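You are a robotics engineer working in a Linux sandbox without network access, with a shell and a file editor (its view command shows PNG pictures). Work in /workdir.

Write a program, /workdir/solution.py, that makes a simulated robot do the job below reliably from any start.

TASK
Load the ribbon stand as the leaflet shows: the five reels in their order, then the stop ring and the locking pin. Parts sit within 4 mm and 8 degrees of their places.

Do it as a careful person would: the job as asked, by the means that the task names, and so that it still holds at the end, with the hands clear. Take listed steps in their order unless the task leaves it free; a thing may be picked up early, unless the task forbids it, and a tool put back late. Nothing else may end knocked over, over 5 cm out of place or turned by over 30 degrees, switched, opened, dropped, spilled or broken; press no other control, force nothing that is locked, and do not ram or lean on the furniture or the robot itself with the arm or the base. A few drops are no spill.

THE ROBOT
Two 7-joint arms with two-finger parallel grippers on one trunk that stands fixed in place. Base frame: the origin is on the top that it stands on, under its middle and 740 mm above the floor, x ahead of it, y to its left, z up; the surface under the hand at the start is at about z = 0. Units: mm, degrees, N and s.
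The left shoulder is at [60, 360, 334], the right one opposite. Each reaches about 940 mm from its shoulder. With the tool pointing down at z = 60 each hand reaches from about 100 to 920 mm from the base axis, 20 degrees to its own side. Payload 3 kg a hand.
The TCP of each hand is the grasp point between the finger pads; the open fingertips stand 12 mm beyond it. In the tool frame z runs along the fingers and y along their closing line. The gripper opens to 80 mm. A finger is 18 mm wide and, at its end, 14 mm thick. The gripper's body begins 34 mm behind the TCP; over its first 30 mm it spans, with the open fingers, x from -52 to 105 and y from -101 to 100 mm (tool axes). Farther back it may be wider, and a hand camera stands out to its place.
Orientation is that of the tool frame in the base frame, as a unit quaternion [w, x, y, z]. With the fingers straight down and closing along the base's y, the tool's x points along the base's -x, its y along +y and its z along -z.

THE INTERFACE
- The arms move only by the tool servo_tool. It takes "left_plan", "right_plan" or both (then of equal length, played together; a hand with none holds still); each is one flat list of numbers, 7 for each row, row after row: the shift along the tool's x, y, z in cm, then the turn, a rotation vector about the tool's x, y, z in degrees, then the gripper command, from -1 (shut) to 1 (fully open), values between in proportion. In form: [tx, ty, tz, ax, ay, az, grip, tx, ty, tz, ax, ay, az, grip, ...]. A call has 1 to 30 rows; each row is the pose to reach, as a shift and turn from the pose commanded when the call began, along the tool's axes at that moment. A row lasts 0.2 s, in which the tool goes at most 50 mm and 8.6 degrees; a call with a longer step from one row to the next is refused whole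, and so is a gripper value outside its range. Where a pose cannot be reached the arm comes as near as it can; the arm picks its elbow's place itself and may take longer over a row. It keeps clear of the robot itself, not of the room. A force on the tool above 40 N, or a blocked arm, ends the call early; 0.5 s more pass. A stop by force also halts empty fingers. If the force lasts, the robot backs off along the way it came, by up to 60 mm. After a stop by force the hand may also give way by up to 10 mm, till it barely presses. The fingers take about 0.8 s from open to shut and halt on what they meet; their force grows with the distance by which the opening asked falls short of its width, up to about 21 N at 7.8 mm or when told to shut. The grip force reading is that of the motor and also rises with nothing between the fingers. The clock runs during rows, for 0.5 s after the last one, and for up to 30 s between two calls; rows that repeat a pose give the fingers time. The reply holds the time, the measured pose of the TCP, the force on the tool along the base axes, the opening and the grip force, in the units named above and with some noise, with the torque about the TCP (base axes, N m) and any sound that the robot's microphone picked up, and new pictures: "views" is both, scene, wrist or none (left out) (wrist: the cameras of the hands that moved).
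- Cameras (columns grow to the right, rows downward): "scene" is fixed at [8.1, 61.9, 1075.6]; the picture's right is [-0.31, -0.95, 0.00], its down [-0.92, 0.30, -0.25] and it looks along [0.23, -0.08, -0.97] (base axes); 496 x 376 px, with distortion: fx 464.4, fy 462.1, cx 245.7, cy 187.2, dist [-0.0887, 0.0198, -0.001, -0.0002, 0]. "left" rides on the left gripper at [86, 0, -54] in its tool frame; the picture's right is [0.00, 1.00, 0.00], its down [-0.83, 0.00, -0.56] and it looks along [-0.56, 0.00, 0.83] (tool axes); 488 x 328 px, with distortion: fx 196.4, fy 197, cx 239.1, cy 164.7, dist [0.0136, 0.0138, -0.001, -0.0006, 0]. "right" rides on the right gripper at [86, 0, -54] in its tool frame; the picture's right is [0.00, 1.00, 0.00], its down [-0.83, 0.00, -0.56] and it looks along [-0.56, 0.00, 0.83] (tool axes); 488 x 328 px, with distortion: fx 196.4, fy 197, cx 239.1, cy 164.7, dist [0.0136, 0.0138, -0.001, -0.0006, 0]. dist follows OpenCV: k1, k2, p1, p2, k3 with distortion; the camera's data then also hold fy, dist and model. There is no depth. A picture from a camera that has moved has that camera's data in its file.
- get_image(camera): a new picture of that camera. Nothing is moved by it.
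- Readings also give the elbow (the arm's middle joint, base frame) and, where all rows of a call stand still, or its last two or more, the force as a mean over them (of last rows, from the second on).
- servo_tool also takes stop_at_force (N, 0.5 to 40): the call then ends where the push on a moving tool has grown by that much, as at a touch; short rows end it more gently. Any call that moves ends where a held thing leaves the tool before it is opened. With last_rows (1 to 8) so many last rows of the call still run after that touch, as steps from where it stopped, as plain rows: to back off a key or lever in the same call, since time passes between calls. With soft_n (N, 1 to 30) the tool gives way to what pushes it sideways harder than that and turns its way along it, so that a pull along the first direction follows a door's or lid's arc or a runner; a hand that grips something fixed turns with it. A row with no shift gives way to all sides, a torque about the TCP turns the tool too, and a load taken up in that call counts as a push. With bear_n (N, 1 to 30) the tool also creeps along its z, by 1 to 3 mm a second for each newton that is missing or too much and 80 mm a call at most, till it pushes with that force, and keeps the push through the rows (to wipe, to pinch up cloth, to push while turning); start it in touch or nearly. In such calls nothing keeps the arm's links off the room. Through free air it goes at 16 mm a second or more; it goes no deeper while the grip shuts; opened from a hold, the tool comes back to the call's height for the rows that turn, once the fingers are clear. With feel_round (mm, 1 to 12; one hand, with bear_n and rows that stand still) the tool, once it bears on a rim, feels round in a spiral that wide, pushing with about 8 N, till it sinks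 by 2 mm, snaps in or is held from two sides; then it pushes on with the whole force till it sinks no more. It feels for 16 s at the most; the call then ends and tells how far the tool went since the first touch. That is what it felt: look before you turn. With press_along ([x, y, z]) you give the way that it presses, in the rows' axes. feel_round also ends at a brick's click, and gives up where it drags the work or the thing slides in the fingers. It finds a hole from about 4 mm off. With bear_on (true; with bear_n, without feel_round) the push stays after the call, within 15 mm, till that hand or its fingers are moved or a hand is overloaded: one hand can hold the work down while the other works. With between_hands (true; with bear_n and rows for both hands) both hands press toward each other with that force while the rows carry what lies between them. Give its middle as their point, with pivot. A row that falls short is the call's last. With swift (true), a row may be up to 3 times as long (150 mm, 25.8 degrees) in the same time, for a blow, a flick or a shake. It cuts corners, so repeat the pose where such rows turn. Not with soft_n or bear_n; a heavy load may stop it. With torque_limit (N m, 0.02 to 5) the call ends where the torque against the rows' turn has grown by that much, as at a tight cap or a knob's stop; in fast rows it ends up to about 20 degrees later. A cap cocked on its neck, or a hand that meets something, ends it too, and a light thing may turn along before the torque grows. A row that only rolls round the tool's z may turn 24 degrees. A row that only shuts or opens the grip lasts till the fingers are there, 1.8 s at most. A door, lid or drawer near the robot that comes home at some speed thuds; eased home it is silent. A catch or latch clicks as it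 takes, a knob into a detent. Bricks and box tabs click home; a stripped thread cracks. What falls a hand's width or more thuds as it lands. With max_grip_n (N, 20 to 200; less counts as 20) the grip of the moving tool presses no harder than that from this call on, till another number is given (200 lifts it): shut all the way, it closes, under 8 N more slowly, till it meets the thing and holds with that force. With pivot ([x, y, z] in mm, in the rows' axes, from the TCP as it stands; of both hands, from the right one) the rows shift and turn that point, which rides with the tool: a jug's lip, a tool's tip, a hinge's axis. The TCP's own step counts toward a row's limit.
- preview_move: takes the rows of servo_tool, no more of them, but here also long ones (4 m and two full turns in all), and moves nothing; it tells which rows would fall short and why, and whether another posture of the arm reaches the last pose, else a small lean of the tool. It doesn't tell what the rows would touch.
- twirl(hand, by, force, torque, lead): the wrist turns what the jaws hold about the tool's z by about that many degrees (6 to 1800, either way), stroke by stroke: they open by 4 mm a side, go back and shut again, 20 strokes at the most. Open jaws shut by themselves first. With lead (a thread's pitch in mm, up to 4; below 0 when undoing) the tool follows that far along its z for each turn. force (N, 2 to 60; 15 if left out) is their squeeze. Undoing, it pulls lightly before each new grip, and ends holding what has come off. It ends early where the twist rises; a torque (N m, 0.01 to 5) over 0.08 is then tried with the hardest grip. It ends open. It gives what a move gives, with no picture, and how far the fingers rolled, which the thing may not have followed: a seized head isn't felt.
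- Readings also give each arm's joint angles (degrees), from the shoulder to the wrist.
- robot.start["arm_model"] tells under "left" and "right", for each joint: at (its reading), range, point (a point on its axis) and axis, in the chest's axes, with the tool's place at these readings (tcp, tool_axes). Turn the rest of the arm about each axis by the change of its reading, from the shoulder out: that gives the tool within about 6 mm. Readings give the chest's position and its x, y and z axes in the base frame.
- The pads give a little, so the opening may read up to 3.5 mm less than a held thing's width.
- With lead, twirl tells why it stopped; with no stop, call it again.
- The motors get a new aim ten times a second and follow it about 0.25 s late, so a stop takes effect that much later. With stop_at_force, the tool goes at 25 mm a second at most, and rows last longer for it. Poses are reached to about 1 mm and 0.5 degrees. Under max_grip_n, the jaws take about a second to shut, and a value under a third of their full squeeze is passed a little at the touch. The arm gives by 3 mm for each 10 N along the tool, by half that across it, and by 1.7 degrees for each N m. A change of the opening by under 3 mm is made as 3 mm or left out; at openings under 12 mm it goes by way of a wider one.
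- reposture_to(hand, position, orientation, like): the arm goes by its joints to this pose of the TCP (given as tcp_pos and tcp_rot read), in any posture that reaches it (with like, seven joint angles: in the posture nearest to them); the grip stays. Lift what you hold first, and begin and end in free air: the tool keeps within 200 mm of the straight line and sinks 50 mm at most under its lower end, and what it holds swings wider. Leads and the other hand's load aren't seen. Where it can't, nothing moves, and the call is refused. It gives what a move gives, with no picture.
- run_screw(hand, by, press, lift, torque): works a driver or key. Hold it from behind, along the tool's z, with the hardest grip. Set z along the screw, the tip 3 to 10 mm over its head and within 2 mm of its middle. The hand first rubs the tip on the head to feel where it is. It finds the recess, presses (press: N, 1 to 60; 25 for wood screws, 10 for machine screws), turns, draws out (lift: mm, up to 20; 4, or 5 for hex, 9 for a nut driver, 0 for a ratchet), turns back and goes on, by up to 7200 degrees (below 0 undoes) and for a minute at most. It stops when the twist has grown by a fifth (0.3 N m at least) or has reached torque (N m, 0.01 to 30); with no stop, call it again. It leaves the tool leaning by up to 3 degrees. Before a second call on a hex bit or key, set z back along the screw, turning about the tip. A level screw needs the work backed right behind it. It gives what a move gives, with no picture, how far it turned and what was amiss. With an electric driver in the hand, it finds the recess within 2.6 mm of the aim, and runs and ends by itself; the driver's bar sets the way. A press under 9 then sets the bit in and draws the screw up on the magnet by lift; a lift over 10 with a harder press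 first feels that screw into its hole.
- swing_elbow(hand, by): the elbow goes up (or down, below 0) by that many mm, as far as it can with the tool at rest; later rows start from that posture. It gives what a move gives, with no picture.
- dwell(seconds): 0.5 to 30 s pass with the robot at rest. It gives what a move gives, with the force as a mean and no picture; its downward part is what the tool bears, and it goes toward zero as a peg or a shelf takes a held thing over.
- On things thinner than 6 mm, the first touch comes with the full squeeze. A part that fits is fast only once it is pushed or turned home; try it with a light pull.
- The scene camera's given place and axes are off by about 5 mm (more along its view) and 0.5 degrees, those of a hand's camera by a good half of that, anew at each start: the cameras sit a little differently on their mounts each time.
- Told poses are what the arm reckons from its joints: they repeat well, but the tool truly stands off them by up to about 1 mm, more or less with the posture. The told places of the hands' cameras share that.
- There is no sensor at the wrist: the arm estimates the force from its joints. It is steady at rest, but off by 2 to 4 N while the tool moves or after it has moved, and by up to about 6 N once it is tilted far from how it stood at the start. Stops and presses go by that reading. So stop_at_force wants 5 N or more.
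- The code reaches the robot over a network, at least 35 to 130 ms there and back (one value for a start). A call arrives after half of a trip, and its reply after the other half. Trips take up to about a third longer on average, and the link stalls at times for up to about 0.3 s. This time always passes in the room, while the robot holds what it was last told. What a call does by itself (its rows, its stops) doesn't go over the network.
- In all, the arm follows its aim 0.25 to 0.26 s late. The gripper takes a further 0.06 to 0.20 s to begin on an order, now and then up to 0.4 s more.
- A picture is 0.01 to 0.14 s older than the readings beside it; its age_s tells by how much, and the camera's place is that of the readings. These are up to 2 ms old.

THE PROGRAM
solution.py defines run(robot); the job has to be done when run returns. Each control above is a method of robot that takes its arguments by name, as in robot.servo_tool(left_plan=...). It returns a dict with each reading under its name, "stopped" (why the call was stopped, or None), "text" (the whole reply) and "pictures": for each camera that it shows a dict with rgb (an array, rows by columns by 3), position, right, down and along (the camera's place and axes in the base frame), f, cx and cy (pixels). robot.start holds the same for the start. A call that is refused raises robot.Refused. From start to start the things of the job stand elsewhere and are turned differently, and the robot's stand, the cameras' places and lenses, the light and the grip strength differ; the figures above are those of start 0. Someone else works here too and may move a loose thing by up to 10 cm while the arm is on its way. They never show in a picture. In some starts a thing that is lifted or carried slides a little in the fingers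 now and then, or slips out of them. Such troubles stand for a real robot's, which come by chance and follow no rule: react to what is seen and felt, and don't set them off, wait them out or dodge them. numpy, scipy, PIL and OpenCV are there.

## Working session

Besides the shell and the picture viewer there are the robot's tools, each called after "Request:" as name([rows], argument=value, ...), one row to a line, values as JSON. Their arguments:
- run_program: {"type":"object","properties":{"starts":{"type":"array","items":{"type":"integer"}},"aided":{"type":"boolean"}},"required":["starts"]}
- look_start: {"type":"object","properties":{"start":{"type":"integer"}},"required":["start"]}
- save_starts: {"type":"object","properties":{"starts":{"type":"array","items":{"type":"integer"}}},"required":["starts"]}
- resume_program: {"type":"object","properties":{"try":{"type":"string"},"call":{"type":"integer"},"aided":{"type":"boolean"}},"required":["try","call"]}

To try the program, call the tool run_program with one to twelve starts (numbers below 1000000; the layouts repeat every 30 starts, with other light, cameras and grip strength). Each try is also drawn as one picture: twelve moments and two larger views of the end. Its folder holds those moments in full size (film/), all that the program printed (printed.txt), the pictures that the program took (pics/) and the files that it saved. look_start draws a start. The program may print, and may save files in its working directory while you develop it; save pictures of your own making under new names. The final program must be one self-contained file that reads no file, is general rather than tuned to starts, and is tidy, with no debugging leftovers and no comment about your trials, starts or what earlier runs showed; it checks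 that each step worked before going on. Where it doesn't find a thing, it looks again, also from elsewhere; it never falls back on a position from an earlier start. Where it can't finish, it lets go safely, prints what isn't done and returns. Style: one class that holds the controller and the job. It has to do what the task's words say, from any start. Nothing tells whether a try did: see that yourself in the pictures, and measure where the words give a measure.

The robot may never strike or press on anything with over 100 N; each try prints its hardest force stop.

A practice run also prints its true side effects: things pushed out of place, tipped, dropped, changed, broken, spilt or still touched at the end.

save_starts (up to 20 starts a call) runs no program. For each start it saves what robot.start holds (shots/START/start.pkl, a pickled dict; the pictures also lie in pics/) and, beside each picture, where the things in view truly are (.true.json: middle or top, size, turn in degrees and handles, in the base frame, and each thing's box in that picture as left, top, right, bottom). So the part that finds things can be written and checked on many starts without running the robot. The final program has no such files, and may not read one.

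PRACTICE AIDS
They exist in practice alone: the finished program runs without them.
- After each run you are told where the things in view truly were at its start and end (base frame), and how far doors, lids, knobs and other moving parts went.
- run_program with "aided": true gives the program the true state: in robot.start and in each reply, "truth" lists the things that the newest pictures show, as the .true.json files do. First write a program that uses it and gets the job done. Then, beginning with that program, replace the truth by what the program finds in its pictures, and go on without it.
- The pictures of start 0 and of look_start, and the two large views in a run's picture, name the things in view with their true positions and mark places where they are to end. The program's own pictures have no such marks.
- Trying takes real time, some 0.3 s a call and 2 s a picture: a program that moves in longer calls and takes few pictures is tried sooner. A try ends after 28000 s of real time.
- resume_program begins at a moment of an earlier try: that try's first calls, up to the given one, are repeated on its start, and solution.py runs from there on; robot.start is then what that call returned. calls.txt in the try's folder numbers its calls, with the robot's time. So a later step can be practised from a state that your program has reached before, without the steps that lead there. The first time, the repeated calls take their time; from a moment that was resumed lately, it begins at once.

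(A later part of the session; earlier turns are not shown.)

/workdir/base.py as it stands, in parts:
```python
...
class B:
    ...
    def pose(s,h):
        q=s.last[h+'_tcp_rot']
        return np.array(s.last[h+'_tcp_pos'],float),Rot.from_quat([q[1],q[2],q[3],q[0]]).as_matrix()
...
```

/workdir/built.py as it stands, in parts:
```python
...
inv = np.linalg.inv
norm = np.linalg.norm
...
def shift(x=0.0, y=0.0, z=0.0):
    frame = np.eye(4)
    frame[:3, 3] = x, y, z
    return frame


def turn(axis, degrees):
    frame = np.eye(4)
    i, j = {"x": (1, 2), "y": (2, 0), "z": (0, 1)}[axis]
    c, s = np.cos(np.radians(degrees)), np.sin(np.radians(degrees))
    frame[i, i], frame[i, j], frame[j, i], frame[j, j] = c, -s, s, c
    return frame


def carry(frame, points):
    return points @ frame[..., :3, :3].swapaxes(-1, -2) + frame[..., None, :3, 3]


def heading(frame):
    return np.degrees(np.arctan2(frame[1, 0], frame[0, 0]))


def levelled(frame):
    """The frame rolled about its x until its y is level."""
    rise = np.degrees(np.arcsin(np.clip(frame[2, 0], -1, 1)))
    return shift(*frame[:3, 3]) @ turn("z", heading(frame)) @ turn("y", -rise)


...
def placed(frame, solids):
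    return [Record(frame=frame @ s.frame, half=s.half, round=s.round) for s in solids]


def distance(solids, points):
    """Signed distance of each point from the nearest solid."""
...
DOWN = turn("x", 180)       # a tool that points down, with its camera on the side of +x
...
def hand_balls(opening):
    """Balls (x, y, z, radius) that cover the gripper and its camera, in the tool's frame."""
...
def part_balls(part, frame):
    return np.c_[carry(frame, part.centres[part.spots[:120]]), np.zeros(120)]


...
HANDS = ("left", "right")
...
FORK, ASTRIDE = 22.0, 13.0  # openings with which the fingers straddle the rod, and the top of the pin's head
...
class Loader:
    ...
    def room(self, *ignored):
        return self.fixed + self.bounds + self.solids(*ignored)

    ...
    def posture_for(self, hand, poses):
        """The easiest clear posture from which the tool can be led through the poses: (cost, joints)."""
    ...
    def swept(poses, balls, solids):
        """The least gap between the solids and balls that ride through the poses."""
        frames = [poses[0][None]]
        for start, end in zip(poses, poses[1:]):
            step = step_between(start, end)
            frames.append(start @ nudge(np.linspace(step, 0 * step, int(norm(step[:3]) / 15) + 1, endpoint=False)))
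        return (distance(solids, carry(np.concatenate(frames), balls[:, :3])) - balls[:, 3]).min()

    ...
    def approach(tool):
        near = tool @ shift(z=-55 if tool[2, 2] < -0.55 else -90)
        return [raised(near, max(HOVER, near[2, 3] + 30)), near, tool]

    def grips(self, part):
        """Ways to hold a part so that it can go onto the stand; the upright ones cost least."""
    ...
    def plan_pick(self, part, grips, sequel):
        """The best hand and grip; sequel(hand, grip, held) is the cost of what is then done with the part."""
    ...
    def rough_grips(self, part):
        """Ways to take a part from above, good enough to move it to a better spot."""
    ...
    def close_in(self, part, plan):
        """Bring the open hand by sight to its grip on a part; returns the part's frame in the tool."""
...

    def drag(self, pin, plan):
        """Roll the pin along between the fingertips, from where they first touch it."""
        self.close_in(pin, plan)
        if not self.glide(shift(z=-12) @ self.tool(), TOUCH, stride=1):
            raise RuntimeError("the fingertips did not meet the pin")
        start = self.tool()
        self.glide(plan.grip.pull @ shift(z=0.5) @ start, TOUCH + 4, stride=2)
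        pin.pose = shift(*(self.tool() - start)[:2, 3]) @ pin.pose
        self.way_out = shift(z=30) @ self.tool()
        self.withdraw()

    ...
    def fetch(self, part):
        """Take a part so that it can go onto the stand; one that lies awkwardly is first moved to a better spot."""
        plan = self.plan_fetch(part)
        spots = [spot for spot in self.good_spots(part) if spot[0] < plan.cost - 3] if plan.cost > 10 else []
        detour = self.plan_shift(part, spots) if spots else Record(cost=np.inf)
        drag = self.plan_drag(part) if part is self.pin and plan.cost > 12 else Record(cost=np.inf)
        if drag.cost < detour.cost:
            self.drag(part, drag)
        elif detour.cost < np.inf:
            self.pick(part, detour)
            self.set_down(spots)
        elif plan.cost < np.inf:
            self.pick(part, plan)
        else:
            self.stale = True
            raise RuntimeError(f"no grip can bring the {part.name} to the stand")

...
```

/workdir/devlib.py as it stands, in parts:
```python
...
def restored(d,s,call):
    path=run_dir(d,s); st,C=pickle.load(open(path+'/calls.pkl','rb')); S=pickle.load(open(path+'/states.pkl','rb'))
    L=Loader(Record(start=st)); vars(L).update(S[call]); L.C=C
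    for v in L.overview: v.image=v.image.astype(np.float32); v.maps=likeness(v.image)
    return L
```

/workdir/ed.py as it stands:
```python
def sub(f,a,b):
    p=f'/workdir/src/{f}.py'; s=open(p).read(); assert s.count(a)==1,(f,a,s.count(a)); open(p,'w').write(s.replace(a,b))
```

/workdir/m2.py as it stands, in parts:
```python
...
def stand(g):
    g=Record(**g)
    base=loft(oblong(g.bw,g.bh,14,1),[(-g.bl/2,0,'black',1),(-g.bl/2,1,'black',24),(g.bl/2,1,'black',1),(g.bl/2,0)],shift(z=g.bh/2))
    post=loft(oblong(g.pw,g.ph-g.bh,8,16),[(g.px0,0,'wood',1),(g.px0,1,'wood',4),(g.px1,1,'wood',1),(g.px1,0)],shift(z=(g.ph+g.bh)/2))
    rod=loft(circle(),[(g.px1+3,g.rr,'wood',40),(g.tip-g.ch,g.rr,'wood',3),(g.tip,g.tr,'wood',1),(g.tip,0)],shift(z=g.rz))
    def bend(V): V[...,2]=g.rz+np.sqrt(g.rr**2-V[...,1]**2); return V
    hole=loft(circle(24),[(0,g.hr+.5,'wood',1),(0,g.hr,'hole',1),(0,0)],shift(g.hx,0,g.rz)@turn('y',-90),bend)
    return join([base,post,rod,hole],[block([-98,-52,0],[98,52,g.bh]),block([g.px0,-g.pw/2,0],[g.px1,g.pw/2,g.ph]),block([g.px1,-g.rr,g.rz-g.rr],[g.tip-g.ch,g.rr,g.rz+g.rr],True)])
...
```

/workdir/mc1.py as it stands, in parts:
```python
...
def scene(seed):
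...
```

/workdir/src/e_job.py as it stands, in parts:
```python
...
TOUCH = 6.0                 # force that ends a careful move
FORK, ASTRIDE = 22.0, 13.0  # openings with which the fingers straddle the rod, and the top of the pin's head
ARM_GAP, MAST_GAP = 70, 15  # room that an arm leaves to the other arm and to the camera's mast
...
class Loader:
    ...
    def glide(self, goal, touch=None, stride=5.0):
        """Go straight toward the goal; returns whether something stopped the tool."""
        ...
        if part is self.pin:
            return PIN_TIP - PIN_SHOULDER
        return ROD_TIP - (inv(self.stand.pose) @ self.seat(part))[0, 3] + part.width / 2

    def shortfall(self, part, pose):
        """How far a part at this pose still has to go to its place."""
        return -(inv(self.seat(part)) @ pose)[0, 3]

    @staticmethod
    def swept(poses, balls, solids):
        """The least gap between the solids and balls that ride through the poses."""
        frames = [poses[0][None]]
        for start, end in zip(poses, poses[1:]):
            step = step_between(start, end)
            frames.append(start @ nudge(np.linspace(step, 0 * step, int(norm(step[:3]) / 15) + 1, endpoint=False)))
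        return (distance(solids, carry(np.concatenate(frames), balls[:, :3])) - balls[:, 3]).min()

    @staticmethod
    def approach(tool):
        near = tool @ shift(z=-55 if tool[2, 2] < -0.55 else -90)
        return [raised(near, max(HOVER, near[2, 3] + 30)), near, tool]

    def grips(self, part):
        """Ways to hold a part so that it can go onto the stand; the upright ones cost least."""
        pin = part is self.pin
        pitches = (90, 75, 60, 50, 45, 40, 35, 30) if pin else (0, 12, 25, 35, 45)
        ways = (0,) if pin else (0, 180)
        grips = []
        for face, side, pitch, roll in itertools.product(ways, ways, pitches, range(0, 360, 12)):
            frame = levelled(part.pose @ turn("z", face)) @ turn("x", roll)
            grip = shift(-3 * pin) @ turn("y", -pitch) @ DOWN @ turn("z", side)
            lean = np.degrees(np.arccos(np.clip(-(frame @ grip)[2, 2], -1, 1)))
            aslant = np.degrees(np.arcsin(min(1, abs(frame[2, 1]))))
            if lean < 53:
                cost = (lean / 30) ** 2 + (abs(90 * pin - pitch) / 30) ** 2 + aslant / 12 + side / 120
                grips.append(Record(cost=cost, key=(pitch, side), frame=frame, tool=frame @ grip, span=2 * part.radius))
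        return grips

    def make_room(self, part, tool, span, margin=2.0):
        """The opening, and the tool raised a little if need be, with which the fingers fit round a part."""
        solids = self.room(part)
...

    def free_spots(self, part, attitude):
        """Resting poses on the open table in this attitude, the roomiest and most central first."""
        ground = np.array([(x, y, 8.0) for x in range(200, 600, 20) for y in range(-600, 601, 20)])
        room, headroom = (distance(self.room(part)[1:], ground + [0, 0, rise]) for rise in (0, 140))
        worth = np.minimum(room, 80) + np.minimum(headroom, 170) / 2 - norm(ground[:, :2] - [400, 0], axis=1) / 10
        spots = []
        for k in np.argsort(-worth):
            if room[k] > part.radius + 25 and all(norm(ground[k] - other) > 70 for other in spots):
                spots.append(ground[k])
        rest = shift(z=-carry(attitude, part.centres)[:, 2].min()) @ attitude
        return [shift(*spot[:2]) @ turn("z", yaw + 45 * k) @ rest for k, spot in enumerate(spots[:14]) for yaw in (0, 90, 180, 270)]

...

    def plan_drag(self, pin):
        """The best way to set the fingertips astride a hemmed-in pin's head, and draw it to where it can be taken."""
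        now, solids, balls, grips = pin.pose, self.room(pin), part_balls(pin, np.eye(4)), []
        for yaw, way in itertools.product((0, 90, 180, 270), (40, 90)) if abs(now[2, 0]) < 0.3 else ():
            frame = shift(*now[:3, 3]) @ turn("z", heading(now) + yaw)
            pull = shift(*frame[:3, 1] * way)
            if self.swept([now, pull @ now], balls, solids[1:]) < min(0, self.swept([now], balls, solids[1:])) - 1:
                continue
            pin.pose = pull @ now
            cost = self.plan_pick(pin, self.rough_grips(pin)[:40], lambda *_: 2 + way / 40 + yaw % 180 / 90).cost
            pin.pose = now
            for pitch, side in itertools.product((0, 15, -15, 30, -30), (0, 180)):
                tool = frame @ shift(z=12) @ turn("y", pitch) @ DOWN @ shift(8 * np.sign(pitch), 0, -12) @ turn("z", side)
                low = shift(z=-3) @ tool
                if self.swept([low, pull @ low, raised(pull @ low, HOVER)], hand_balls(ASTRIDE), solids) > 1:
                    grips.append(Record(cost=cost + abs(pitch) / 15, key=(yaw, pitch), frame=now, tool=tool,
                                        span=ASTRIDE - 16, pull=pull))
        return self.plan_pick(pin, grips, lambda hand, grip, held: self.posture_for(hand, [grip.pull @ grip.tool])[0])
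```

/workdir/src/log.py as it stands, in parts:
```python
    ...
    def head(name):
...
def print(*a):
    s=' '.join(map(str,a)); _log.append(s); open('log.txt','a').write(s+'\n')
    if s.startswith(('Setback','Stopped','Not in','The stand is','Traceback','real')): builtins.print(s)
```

```bash
cd /workdir; export OMP_NUM_THREADS=1 OPENBLAS_NUM_THREADS=1; cat > mc4.py <<'E'
from mc1 import *
seeds=[int(l.split()[0]) for l in open('v/mc0.txt') if 'NONE' in l]
def plan_top(self,part):
    now,solids=part.pose,self.room(part); flat=abs(now[2,0])>.7
    opening=0 if flat else ASTRIDE if part is self.pin else 1.2*part.radius
    hand=hand_balls(opening); balls,own=part_balls(part,np.eye(4)),placed(now,part.solids)
    floor=carry(now,part.centres)[:,2].min(); grips=[]; tools=[]; pulls=[]
    def openness(p):
        p=p*[1,1,0]; return min(distance(solids[1:],p+[0,0,floor+8]),80)+min(distance(solids[1:],p+[0,0,110]),170)
    for way,length in itertools.product(range(0,360,20),(35,60)):
        pull=turn('z',way)@shift(length)@turn('z',-way); gain=openness((pull@now)[:3,3])-openness(now[:3,3])
        if gain>10 and self.swept([shift(z=3)@now,shift(z=3)@pull@now],balls,solids)>0: pulls.append((gain,way,length,pull))
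    drops=np.arange(50,0,-1.)
    for yaw,pitch in itertools.product(range(0,360,15),(0,20,-20,35,-35,50,-50,65,-65)):
        tool=shift(*now[:3,3])@turn('z',yaw)@shift(-np.sign(pitch)*part.radius*.6*flat)@turn('y',-pitch)@DOWN@shift(-8*np.sign(pitch),0,-12)
        gap=(distance(own,carry(tool,hand[:,:3])+drops[:,None,None]*[0,0,1])-hand[:,3]).min(1)
        tool=shift(z=drops[(gap<0).argmax()]+1)@tool
        if self.swept(self.approach(tool),hand,solids)>2: tools.append((yaw,pitch,tool))
    for (gain,way,length,pull),(yaw,pitch,tool) in itertools.product(pulls,tools):
        grips.append(Record(cost=abs(pitch)/15+6-gain/20,key=(way,length,yaw,pitch,round(gain)),tool=tool,pull=pull))
    best=Record(cost=np.inf)
    for g in sorted(grips,key=lambda g:g.cost):
        if g.cost+1>best.cost: break
        if self.swept([g.tool,g.pull@g.tool],hand,solids)<2: continue
        for h in HANDS:
            c,j=self.posture_for(h,self.approach(g.tool)+[g.pull@g.tool])
            if g.cost+c<best.cost: best=Record(cost=g.cost+c,hand=h,grip=g)
    best.n=len(pulls),len(tools); return best
def case(L,p,out):
    t=time.process_time()
    for k in range(3):
        b=plan_top(L,p); out+=' | top %.1f n%s'%(b.cost,b.n)
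        if b.cost==np.inf: break
        P=b.grip.pull@p.pose; p.pose=P; c=L.plan_pick(p,L.rough_grips(p),lambda *a:0).cost; out+=' %s then %.1f'%(b.grip.key,c)
        if c<np.inf: break
    print(out,'t%.0f'%(time.process_time()-t),flush=True)
if __name__=='__main__':
  if sys.argv[1]=='0': L=restored(27,89,103); case(L,L.parts[0],'89')
  for seed in seeds[int(sys.argv[1])::2]:
    s,L,p,flat=scene(seed); case(L,p,'%d s%d %s %s %s in stand %s'%(seed,s,p.name,'flat' if flat else 'rim',p.pose[:3,3],(inv(L.stand.pose)@p.pose)[:2,3]))
E
time (python3 mc4.py 0 > v/a0.txt & python3 mc4.py 1 > v/a1.txt; wait); cat v/a0.txt v/a1.txt | sort -n
```

```text
15 s57 blue reel rim [  65. -100.   28.] in stand [118.  66.] | top 8.0 n(13, 15) (180, 35, 315, 0, 25) then inf | top 9.6 n(12, 27) (200, 35, 285, 0, 20) then inf | top 21.7 n(16, 35) (340, 35, 285, 0, 18) then 17.5 t31
16 s46 pink reel rim [ 245. -115.   40.] in stand [48.  9.] | top 5.7 n(22, 23) (300, 60, 105, 35, 64) then 6.3 t4
17 s52 stop ring flat [207.  61.   6.] in stand [-55.  75.] | top 6.7 n(6, 14) (20, 35, 45, -20, 29) then 0.8 t2
35 s33 green reel rim [ 268. -142.   40.] in stand [61. -1.] | top 4.4 n(31, 79) (200, 60, 195, 0, 52) then 5.9 t3
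39 s59 pink reel rim [205. -20.  40.] in stand [ 48. -26.] | top 5.7 n(12, 17) (60, 60, 75, -20, 50) then 3.3 t2
40 s46 stop ring rim [264. -99.  30.] in stand [24.  7.] | top inf n(27, 2) t1
41 s49 locking pin rim [168. -70.  10.] in stand [109. -18.] | top inf n(18, 2) t1
45 s57 blue reel rim [147. -99.  40.] in stand [56. 12.] | top inf n(19, 6) t2
58 s45 green reel rim [111. -43.  28.] in stand [135.  95.] | top 2.4 n(20, 37) (280, 60, 330, 0, 99) then 1.9 t1
68 s44 pink reel rim [298. -53.  40.] in stand [71.  2.] | top 3.0 n(30, 82) (180, 60, 0, 0, 72) then 1.7 t1
70 s49 green reel rim [ 204. -108.   40.] in stand [59. -1.] | top 4.2 n(30, 44) (160, 60, 0, 0, 49) then 4.2 t2
74 s35 locking pin rim [303. -54.  22.] in stand [ 32. -23.] | top 9.0 n(20, 2) (20, 60, 240, 65, 43) then 10.2 t5
76 s46 stop ring flat [ 237. -116.   18.] in stand [55.  6.] | top 10.5 n(19, 7) (340, 60, 135, 65, 20) then 3.9 t11
80 s57 stop ring flat [129. -22.   6.] in stand [121. -35.] | top inf n(0, 2) t1
84 s49 stop ring rim [ 73. -49.  18.] in stand [202.   8.] | top 4.6 n(19, 16) (280, 60, 150, 35, 108) then 13.3 t4
88 s45 gold reel rim [153.  31.  28.] in stand [144.  10.] | top 6.3 n(1, 30) (80, 35, 285, 0, 15) then 3.4 t1
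89 | top 8.5 n(27, 6) (80, 60, 240, 35, 49) then 2.3 t4
91 s52 gold reel rim [293. -60.  40.] in stand [ 51. -29.] | top 2.2 n(16, 46) (260, 60, 60, 0, 88) then 3.3 t1
125 s43 stop ring flat [375. -66.  18.] in stand [58. 21.] | top 6.8 n(18, 3) (100, 60, 60, -35, 49) then 2.2 t2
127 s45 red reel flat [144.   3.  13.] in stand [135.  38.] | top 9.8 n(5, 8) (80, 35, 240, 50, 22) then 2.0 t3
128 s51 blue reel flat [338. -53.  25.] in stand [-16. -11.] | top 6.7 n(20, 10) (320, 60, 120, 50, 65) then 2.3 t2
143 s57 green reel rim [ 143. -115.   40.] in stand [49. 26.] | top 6.3 n(17, 14) (160, 60, 30, 0, 31) then inf | top 3.7 n(15, 29) (240, 60, 210, 20, 96) then 20.6 t8
161 s59 pink reel rim [202. -37.  40.] in stand [45. -8.] | top 5.9 n(22, 13) (180, 60, 165, 0, 18) then inf | top 4.0 n(20, 17) (240, 60, 0, 0, 55) then inf | top 3.5 n(16, 62) (280, 60, 195, 20, 98) then 19.3 t14
173 s54 red reel rim [ 236. -104.   40.] in stand [59.  1.] | top 4.2 n(31, 78) (200, 60, 0, 0, 49) then 4.2 t2
174 s40 locking pin rim [117. -47.  10.] in stand [120.  25.] | top inf n(10, 0) t1
179 s59 locking pin rim [118. -25.  10.] in stand [128.   9.] | top inf n(5, 0) t1
183 s59 locking pin rim [215. -61.  22.] in stand [25.  9.] | top inf n(26, 2) t2
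184 s40 red reel rim [187. -92.  40.] in stand [37. 23.] | top 4.8 n(17, 24) (240, 35, 60, 0, 34) then inf | top 2.8 n(17, 58) (240, 60, 180, 20, 107) then 20.5 t10
196 s37 locking pin rim [374. -92.  22.] in stand [-45.   2.] | top inf n(16, 1) t1
real	1m23.832s
user	2m2.982s
sys	0m0.694s
```

```bash
cd /workdir; export OMP_NUM_THREADS=1 OPENBLAS_NUM_THREADS=1; grep -H "drag" runs/02[3-7]_*/log.txt | cut -c1-150; python3 - <<'E'
from ed import sub
s=open('src/e_job.py').read()
i=s.index('    def plan_drag(self, pin):')
s=s[:i]+'''    def pulls(self, part):
        """Shifts that bring a part to more open ground, as (gain, heading, shift)."""
        solids, balls, start = self.room(part)[1:], part_balls(part, np.eye(4)), shift(z=2) @ part.pose
        gap, before = min(0, self.swept([start], balls, solids)), self.openness(part, start[:3, 3])[1]
        for way, length in itertools.product(heading(start) + np.arange(0, 360, 15), (40, 65, 90)):
            pull = shift(*turn("z", way)[:3, 0] * length)
            gain = self.openness(part, (pull @ start)[:3, 3])[1] - before - length / 8
            if gain > 0 and self.swept([start, pull @ start], balls, solids) > gap - 1:
                yield gain, way, pull

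    def plan_drag(self, part):
        """The best way to draw a hemmed-in part out, with the fingertips on its flat face or astride its round top."""
        flat = abs(part.pose[2, 0]) > 0.7 and part is not self.pin
        opening = ASTRIDE if flat else 1.3 * part.radius
        solids, balls, grips = self.room(part), hand_balls(opening), []
        for gain, way, pull in self.pulls(part):
            skew = abs(pull[:3, 3] @ part.pose[:3, 0]) / norm(pull[:3, 3])
            if not flat and (abs(part.pose[2, 0]) > 0.4 or (skew > 0.6 and part is not self.pin)):
                continue
            pitches = (0, 15, -15, 30, -30) + (45, -45, 60, -60) * flat
            for yaw, pitch in itertools.product((90, 270) + (0, 180) * flat, pitches):
                near = np.sign(pitch)
                spot = shift(0.6 * part.radius * near, 0, part.width / 2 + 3) if flat else np.eye(4)
                tips = shift(-9 * near, 0, -12) if flat else shift(z=-15 - 0.76 * part.radius)
                tool = shift(*part.pose[:3, 3]) @ turn("z", way + yaw) @ spot @ turn("y", pitch) @ DOWN @ tips
                low = shift(z=-3) @ tool
                if self.swept([low, pull @ low, pull @ self.approach(low)[1]], balls, solids) > 1:
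                    grips.append(Record(cost=max(3, 8 - gain / 15) + abs(pitch) / 15, key=(way, pitch), frame=part.pose,
                                        tool=tool, span=opening - 16, pull=pull, sink=1.0 if flat else -0.5))
        return self.plan_pick(part, grips, lambda hand, grip, held: self.posture_for(hand, [grip.pull @ grip.tool])[0])
'''
open('src/e_job.py','w').write(s)
sub('e_job','''    def free_spots(self, part, attitude):''','''    def openness(self, part, points):
        """For points on the table: how far the nearest thing is, and how much room a hand has there in all."""
        room, headroom = (distance(self.room(part)[1:], points * [1, 1, 0] + [0, 0, height]) for height in (8, 148))
        return room, np.minimum(room, 80) + np.minimum(headroom, 170) / 2

    def free_spots(self, part, attitude):''')
sub('e_job','''(x, y, 8.0) for x in range(200, 600, 20) for y in range(-600, 601, 20)])
        room, headroom = (distance(self.room(part)[1:], ground + [0, 0, rise]) for rise in (0, 140))
        worth = np.minimum(room, 80) + np.minimum(headroom, 170) / 2 - norm(ground[:, :2] - [400, 0], axis=1) / 10
        spots = []
        for k in np.argsort(-worth):''','''(x, y, 0.0) for x in range(200, 600, 20) for y in range(-600, 601, 20)])
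        room, worth = self.openness(part, ground)
        spots = []
        for k in np.argsort(norm(ground - [400, 0, 0], axis=1) / 10 - worth):''')
sub('g_job','''    def drag(self, pin, plan):
        """Roll the pin along between the fingertips, from where they first touch it."""
        self.close_in(pin, plan)
        if not self.glide(shift(z=-12) @ self.tool(), TOUCH, stride=1):
            raise RuntimeError("the fingertips did not meet the pin")
        start = self.tool()
        self.glide(plan.grip.pull @ shift(z=0.5) @ start, TOUCH + 4, stride=2)
        pin.pose = shift(*(self.tool() - start)[:2, 3]) @ pin.pose
        self.way_out = shift(z=30) @ self.tool()
''','''    def drag(self, part, plan):
        """Draw a part along with the fingertips, from where they first touch it."""
        self.close_in(part, plan)
        if not self.glide(shift(z=-12) @ self.tool(), TOUCH, stride=1):
            raise RuntimeError(f"the fingertips did not meet the {part.name}")
        start = self.tool()
        self.glide(plan.grip.pull @ shift(z=-plan.grip.sink) @ start, TOUCH + 4, stride=2)
        part.pose = shift(*(self.tool() - start)[:2, 3]) @ part.pose
        self.way_out = self.approach(self.tool())[1]
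''')
sub('g_job','''drag = self.plan_drag(part) if part is self.pin and plan.cost > 12 else''','''drag = self.plan_drag(part) if plan.cost > 12 else''')
sub('e_job','''FORK, ASTRIDE = 22.0, 13.0  # openings with which the fingers straddle the rod, and the top of the pin's head''','''FORK, ASTRIDE = 22.0, 13.0  # openings with which the fingers straddle the rod, and the bore of a flat part''')
E
cat > mc5.py <<'E'
from mc1 import *
import re
def case(L,p,out):
    t=time.process_time()
    for k in range(3):
        b=L.plan_drag(p); out+=' | drag %.1f'%b.cost
        if b.cost==np.inf: break
        rel=(inv(levelled(p.pose))@b.grip.pull@p.pose)[:2,3]; p.pose=b.grip.pull@p.pose; c=L.plan_pick(p,L.rough_grips(p),lambda *a:0).cost; out+=' %s pitch %d then %.1f'%(rel,b.grip.key[1],c)
        if c<12: break
    print(out,'t%.0f'%(time.process_time()-t),flush=True)
if sys.argv[1]=='0':
    L=restored(27,89,103); case(L,L.parts[0],'89')
    for path in sorted(glob.glob('runs/02[3-7]_*/log.txt')):
        for l in open(path):
            m=re.match(r'\[(\d+)\] t\d+ drag',l)
            if m: d,s=map(int,re.findall(r'\d+',path)); L=restored(d,s,int(m[1])); case(L,L.pin,path+m[1])
else:
  for seed in [int(l.split()[0]) for l in open('v/mc0.txt') if 'NONE' in l]:
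    s,L,p,flat=scene(seed); case(L,p,'%d s%d %s %s %s in stand %s'%(seed,s,p.name,'flat' if flat else 'rim',p.pose[:3,3],(inv(L.stand.pose)@p.pose)[:2,3]))
E
time (python3 mc5.py 0 > v/a0.txt & python3 mc5.py 1 > v/a1.txt; wait); cat v/a0.txt v/a1.txt
```

```text
runs/023_start37/log.txt:[253] t435 drag locking pin right cost 8.2 key [0 0] open 13 tool z [ -0.  -0. -10.]
runs/023_start43/log.txt:[269] t485 drag locking pin right cost 8.5 key [180 -15] open 13 tool z [ 2.5 -0.8 -9.7]
runs/023_start47/log.txt:[227] t374 drag locking pin right cost 4.2 key [180   0] open 13 tool z [ -0.   0. -10.]
runs/025_start60/log.txt:[251] t403 drag locking pin right cost 5.6 key [0 0] open 13 tool z [ -0.  -0. -10.]
runs/025_start60/log.txt:[256] t440 drag locking pin right cost 6.5 key [0 0] open 13 tool z [  0.  -0. -10.]
runs/025_start64/log.txt:[226] t369 drag locking pin left cost 3.5 key [0 0] open 13 tool z [ -0.   0. -10.]
runs/025_start66/log.txt:[229] t383 drag locking pin left cost 5.5 key [270   0] open 13 tool z [ -0.   0. -10.]
runs/025_start67/log.txt:[253] t440 drag locking pin right cost 7.8 key [0 0] open 13 tool z [ -0.  -0. -10.]
runs/025_start67/log.txt:[259] t481 drag locking pin right cost 8.9 key [0 0] open 13 tool z [ -0.  -0. -10.]
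runs/026_start79/log.txt:[231] t379 drag locking pin left cost 5.9 key [90  0] open 13 tool z [ -0.  -0. -10.]
runs/026_start79/log.txt:[246] t433 drag locking pin right cost 6.3 key [90  0] open 13 tool z [ -0.  -0. -10.]
runs/026_start81/log.txt:[236] t379 drag locking pin right cost 4.3 key [0 0] open 13 tool z [ -0.   0. -10.]
runs/026_start81/log.txt:[259] t451 drag locking pin left cost 7.3 key [0 0] open 13 tool z [ -0.  -0. -10.]
runs/027_start77/log.txt:[233] t399 drag locking pin right cost 5.5 key [180   0] open 13 tool z [ -0.   0. -10.]
runs/027_start90/log.txt:[229] t377 drag locking pin right cost 3.9 key [0 0] open 13 tool z [ -0.  -0. -10.]
runs/027_start90/log.txt:[232] t411 drag locking pin right cost 5.2 key [0 0] open 13 tool z [ -0.  -0. -10.]
runs/027_start90/log.txt:[249] t471 drag locking pin right cost 6.5 key [0 0] open 13 tool z [ -0.  -0. -10.]
89 | drag 17.0 [  0. -28.] pitch -60 then 9.3 t15Traceback (most recent call last):
  File "/workdir/mc5.py", line 19, in <module>
    s,L,p,flat=scene(seed); case(L,p,'%d s%d %s %s %s in stand %s'%(seed,s,p.name,'flat' if flat else 'rim',p.pose[:3,3],(inv(L.stand.pose)@p.pose)[:2,3]))
                            ~~~~^^^^^^^^^^^^^^^^^^^^^^^^^^^^^^^^^^^^^^^^^^^^^^^^^^^^^^^^^^^^^^^^^^^^^^^^^^^^^^^^^^^^^^^^^^^^^^^^^^^^^^^^^^^^^^^^^^^^^^^^^^^
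  File "/workdir/mc5.py", line 6, in case
    b=L.plan_drag(p); out+=' | drag %.1f'%b.cost
  File "/workdir/built.py", line 1055, in plan_drag
    pitches = (0, 15, -15, 30, -30) + (45, -45, 60, -60) * flat
                                      ~~~~~~~~~~~~~~~~~~~^~~~~~
TypeError: can't multiply sequence by non-int of type 'numpy.bool'
Traceback (most recent call last):
  File "/workdir/mc5.py", line 16, in <module>
    if m: d,s=map(int,re.findall(r'\d+',path)); L=restored(d,s,int(m[1])); case(L,L.pin,path+m[1])
                                                                           ~~~~^^^^^^^^^^^^^^^^^^^
  File "/workdir/mc5.py", line 6, in case
    b=L.plan_drag(p); out+=' | drag %.1f'%b.cost
  File "/workdir/built.py", line 1055, in plan_drag
    pitches = (0, 15, -15, 30, -30) + (45, -45, 60, -60) * flat
                                      ~~~~~~~~~~~~~~~~~~~^~~~~~
TypeError: can't multiply sequence by non-int of type 'numpy.bool'

real	0m16.714s
user	0m16.606s
sys	0m0.469s
```

```bash
cd /workdir; export OMP_NUM_THREADS=1 OPENBLAS_NUM_THREADS=1; python3 - <<'E'
from ed import sub
sub('e_job','''flat = abs(part.pose[2, 0]) > 0.7 and part is not self.pin''','''flat = bool(abs(part.pose[2, 0]) > 0.7) and part is not self.pin''')
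E
time (python3 mc5.py 0 > v/a0.txt & python3 mc5.py 1 > v/a1.txt; wait); cat v/a0.txt v/a1.txt
```

```text
89 | drag 17.0 [  0. -28.] pitch -60 then 9.3 t14
runs/023_start37/log.txt253 | drag 6.3 [23. 87.] pitch 0 then 2.2 t2
runs/023_start43/log.txt269 | drag 7.3 [-23. -87.] pitch 15 then 0.8 t1
runs/023_start47/log.txt227 | drag 7.2 [-10. -39.] pitch 0 then 2.3 t1
runs/025_start60/log.txt251 | drag 4.4 [-64.  64.] pitch 0 then 0.8 t1
runs/025_start60/log.txt256 | drag 5.1 [-23.  87.] pitch 0 then 2.5 t2
runs/025_start64/log.txt226 | drag 3.7 [-64.  64.] pitch 0 then 0.1 t1
runs/025_start66/log.txt229 | drag 7.8 [ 87. -23.] pitch 0 then 1.6 t1
runs/025_start67/log.txt253 | drag 6.0 [23. 87.] pitch 0 then 1.8 t2
runs/025_start67/log.txt259 | drag 6.5 [45. 78.] pitch 0 then 2.0 t2
runs/026_start79/log.txt231 | drag 4.8 [-78.  45.] pitch 0 then 0.1 t1
runs/026_start79/log.txt246 | drag 5.8 [-87.  23.] pitch 0 then 0.9 t1
runs/026_start81/log.txt236 | drag 5.0 [-64.  64.] pitch 0 then 0.5 t1
runs/026_start81/log.txt259 | drag 7.1 [-64.  64.] pitch 0 then 1.2 t3
runs/027_start77/log.txt233 | drag 8.1 [-10. -39.] pitch 0 then 2.7 t1
runs/027_start90/log.txt229 | drag 3.5 [-64.  64.] pitch 0 then 0.3 t1
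runs/027_start90/log.txt232 | drag 5.0 [-45.  78.] pitch 0 then 1.0 t2
runs/027_start90/log.txt249 | drag 6.1 [-45.  78.] pitch 0 then 2.4 t3
15 s57 blue reel rim [  65. -100.   28.] in stand [118.  66.] | drag inf t0
16 s46 pink reel rim [ 245. -115.   40.] in stand [48.  9.] | drag inf t1
17 s52 stop ring flat [207.  61.   6.] in stand [-55.  75.] | drag 11.7 [ -0. -28.] pitch 15 then 3.0 t4
35 s33 green reel rim [ 268. -142.   40.] in stand [61. -1.] | drag inf t1
39 s59 pink reel rim [205. -20.  40.] in stand [ 48. -26.] | drag 8.8 [ 0. 90.] pitch -15 then 3.1 t1
40 s46 stop ring rim [264. -99.  30.] in stand [24.  7.] | drag inf t1
41 s49 locking pin rim [168. -70.  10.] in stand [109. -18.] | drag inf t1
45 s57 blue reel rim [147. -99.  40.] in stand [56. 12.] | drag inf t0
58 s45 green reel rim [111. -43.  28.] in stand [135.  95.] | drag inf t0
68 s44 pink reel rim [298. -53.  40.] in stand [71.  2.] | drag inf t1
70 s49 green reel rim [ 204. -108.   40.] in stand [59. -1.] | drag inf t1
74 s35 locking pin rim [303. -54.  22.] in stand [ 32. -23.] | drag inf t1
76 s46 stop ring flat [ 237. -116.   18.] in stand [55.  6.] | drag 16.6 [ -0. -10.] pitch -60 then 4.9 t13
80 s57 stop ring flat [129. -22.   6.] in stand [121. -35.] | drag inf t0
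84 s49 stop ring rim [ 73. -49.  18.] in stand [202.   8.] | drag inf t0
88 s45 gold reel rim [153.  31.  28.] in stand [144.  10.] | drag inf t0
91 s52 gold reel rim [293. -60.  40.] in stand [ 51. -29.] | drag 6.8 [  0. -90.] pitch -30 then 1.6 t1
125 s43 stop ring flat [375. -66.  18.] in stand [58. 21.] | drag 10.4 [-0. 17.] pitch -60 then 0.9 t4
127 s45 red reel flat [144.   3.  13.] in stand [135.  38.] | drag inf t1
128 s51 blue reel flat [338. -53.  25.] in stand [-16. -11.] | drag 10.2 [ 0. 90.] pitch -60 then 1.0 t3
143 s57 green reel rim [ 143. -115.   40.] in stand [49. 26.] | drag inf t1
161 s59 pink reel rim [202. -37.  40.] in stand [45. -8.] | drag inf t0
173 s54 red reel rim [ 236. -104.   40.] in stand [59.  1.] | drag inf t1
174 s40 locking pin rim [117. -47.  10.] in stand [120.  25.] | drag inf t1
179 s59 locking pin rim [118. -25.  10.] in stand [128.   9.] | drag inf t0
183 s59 locking pin rim [215. -61.  22.] in stand [25.  9.] | drag inf t1
184 s40 red reel rim [187. -92.  40.] in stand [37. 23.] | drag inf t1
196 s37 locking pin rim [374. -92.  22.] in stand [-45.   2.] | drag inf t1
real	0m49.147s
user	1m28.083s
sys	0m1.656s
```

```bash
cd /workdir; export OMP_NUM_THREADS=1 OPENBLAS_NUM_THREADS=1; python3 - <<'E'
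from ed import sub
s=open('src/e_job.py').read()
i=s.index('    def plan_drag(self, part):')
s=s[:i]+'''    @staticmethod
    def tips_over(part, yaw, pitch):
        """The tool's pose with the fingertips just above a part's top."""
        aside = part.radius / 2 * np.sin(np.radians(pitch))
        tool = shift(*part.pose[:3, 3]) @ turn("z", yaw) @ shift(aside) @ turn("y", pitch) @ DOWN @ shift(z=-12)
        rises = np.arange(50.0)
        tips = carry(tool, hand_balls(ASTRIDE)[:18, :3]) + rises[:, None, None] * [0, 0, 1]
        touching = distance(placed(part.pose, part.solids), tips).min(1) < 2
        return shift(z=np.max(rises * touching) + 1.5) @ tool

    def plan_drag(self, part):
        """The best way to draw a hemmed-in part out with the fingertips on its top, or astride the pin's head."""
        if part is self.pin:
            yaws, pitches = (90, 270) if abs(part.pose[2, 0]) < 0.4 else (), (0, 15, -15, 30, -30)
        else:
            yaws, pitches = (0, 90, 180, 270), range(-60, 61, 15)
        solids, balls, grips = self.room(part), hand_balls(ASTRIDE), []
        for (gain, way, pull), yaw, pitch in itertools.product(self.pulls(part), yaws, pitches):
            tool = self.tips_over(part, way + yaw, pitch)
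            low = shift(z=-4) @ tool
            if self.swept([low, pull @ low, pull @ self.approach(low)[1]], balls, solids) > 1:
                grips.append(Record(cost=max(3, 8 - gain / 15) + abs(pitch) / 15, key=(way, pitch), frame=part.pose,
                                    tool=tool, span=ASTRIDE - 16, pull=pull))
        return self.plan_pick(part, grips, lambda hand, grip, held: self.posture_for(hand, [grip.pull @ grip.tool])[0])
'''
open('src/e_job.py','w').write(s)
sub('g_job','''        start = self.tool()
        self.glide(plan.grip.pull @ shift(z=-plan.grip.sink) @ start, TOUCH + 4, stride=2)
''','''        start, press = self.tool(), shift(z=0.5 if part is self.pin else -1.0)
        self.glide(plan.grip.pull @ press @ start, TOUCH + 4, stride=2)
''')
sub('e_job','''the rod, and the bore of a flat part''','''the rod, and the top of a part''')
E
time (python3 mc5.py 0 > v/a0.txt & python3 mc5.py 1 > v/a1.txt; wait); cat v/a0.txt v/a1.txt
```

```text
89 | drag 17.0 [  0. -28.] pitch -60 then 9.3 t14
runs/023_start37/log.txt253 | drag 6.3 [45. 78.] pitch 0 then 1.6 t2
runs/023_start43/log.txt269 | drag 7.3 [-23. -87.] pitch 15 then 1.4 t2
runs/023_start47/log.txt227 | drag 7.2 [-10. -39.] pitch 0 then 2.3 t1
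runs/025_start60/log.txt251 | drag 4.5 [-64.  64.] pitch 0 then 0.7 t1
runs/025_start60/log.txt256 | drag 5.1 [-23.  87.] pitch 0 then 2.5 t2
runs/025_start64/log.txt226 | drag 3.7 [-64.  64.] pitch 0 then 0.1 t1
runs/025_start66/log.txt229 | drag 7.8 [ 87. -23.] pitch 0 then 1.6 t1
runs/025_start67/log.txt253 | drag 6.0 [23. 87.] pitch 0 then 1.8 t2
runs/025_start67/log.txt259 | drag 6.5 [45. 78.] pitch 0 then 2.0 t2
runs/026_start79/log.txt231 | drag 4.8 [-78.  45.] pitch 0 then 0.1 t1
runs/026_start79/log.txt246 | drag 5.8 [-87.  23.] pitch 0 then 0.9 t1
runs/026_start81/log.txt236 | drag 5.0 [-64.  64.] pitch 0 then 0.5 t1
runs/026_start81/log.txt259 | drag 7.1 [-64.  64.] pitch 0 then 1.2 t2
runs/027_start77/log.txt233 | drag 8.1 [-10. -39.] pitch 0 then 2.7 t1
runs/027_start90/log.txt229 | drag 3.5 [-64.  64.] pitch 0 then 0.3 t1
runs/027_start90/log.txt232 | drag 5.0 [-45.  78.] pitch 0 then 0.6 t1
runs/027_start90/log.txt249 | drag 6.1 [-45.  78.] pitch 0 then 2.2 t4
15 s57 blue reel rim [  65. -100.   28.] in stand [118.  66.] | drag 29.7 [-39. -10.] pitch 0 then 20.0 | drag 25.6 [-40.   0.] pitch 15 then 9.5 t9
16 s46 pink reel rim [ 245. -115.   40.] in stand [48.  9.] | drag 11.8 [-45. -78.] pitch -60 then 3.0 t5
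17 s52 stop ring flat [207.  61.   6.] in stand [-55.  75.] | drag 11.7 [ -0. -28.] pitch 15 then 3.0 t4
35 s33 green reel rim [ 268. -142.   40.] in stand [61. -1.] | drag 25.9 [32. 56.] pitch -60 then 1.6 t7
39 s59 pink reel rim [205. -20.  40.] in stand [ 48. -26.] | drag 8.7 [-39.  10.] pitch -15 then 2.9 t3
40 s46 stop ring rim [264. -99.  30.] in stand [24.  7.] | drag 10.7 [  0. -90.] pitch -60 then 1.7 t4
41 s49 locking pin rim [168. -70.  10.] in stand [109. -18.] | drag inf t1
45 s57 blue reel rim [147. -99.  40.] in stand [56. 12.] | drag inf t3
58 s45 green reel rim [111. -43.  28.] in stand [135.  95.] | drag 6.2 [-64. -64.] pitch -15 then 6.2 t6
68 s44 pink reel rim [298. -53.  40.] in stand [71.  2.] | drag 8.7 [ 45. -78.] pitch -60 then 1.7 t6
70 s49 green reel rim [ 204. -108.   40.] in stand [59. -1.] | drag 10.9 [-23. -87.] pitch -60 then 1.5 t5
74 s35 locking pin rim [303. -54.  22.] in stand [ 32. -23.] | drag inf t1
76 s46 stop ring flat [ 237. -116.   18.] in stand [55.  6.] | drag 16.7 [ -0. -10.] pitch -60 then 4.9 t14
80 s57 stop ring flat [129. -22.   6.] in stand [121. -35.] | drag inf t0
84 s49 stop ring rim [ 73. -49.  18.] in stand [202.   8.] | drag 24.9 [40.  0.] pitch -30 then 23.5 | drag 11.6 [39. 10.] pitch -45 then 16.6 | drag 38.9 [ 35. -20.] pitch 0 then 18.3 t17
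88 s45 gold reel rim [153.  31.  28.] in stand [144.  10.] | drag 11.5 [10. 39.] pitch 0 then 5.0 t1
91 s52 gold reel rim [293. -60.  40.] in stand [ 51. -29.] | drag 6.0 [ 78. -45.] pitch -15 then 1.6 t4
125 s43 stop ring flat [375. -66.  18.] in stand [58. 21.] | drag 10.4 [-0. 17.] pitch -60 then 0.9 t5
127 s45 red reel flat [144.   3.  13.] in stand [135.  38.] | drag inf t1
128 s51 blue reel flat [338. -53.  25.] in stand [-16. -11.] | drag 10.2 [ 0. 90.] pitch -60 then 1.0 t3
143 s57 green reel rim [ 143. -115.   40.] in stand [49. 26.] | drag inf t4
161 s59 pink reel rim [202. -37.  40.] in stand [45. -8.] | drag 11.2 [65.  0.] pitch -60 then 2.3 t3
173 s54 red reel rim [ 236. -104.   40.] in stand [59.  1.] | drag inf t6
174 s40 locking pin rim [117. -47.  10.] in stand [120.  25.] | drag inf t1
179 s59 locking pin rim [118. -25.  10.] in stand [128.   9.] | drag inf t0
183 s59 locking pin rim [215. -61.  22.] in stand [25.  9.] | drag inf t1
184 s40 red reel rim [187. -92.  40.] in stand [37. 23.] | drag 25.5 [-40.   0.] pitch -30 then inf | drag 5.9 [-23.  87.] pitch -15 then 20.2 | drag 12.8 [-10.  39.] pitch -30 then 23.1 t19
196 s37 locking pin rim [374. -92.  22.] in stand [-45.   2.] | drag inf t1
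real	2m13.302s
user	2m56.132s
sys	0m1.238s
```

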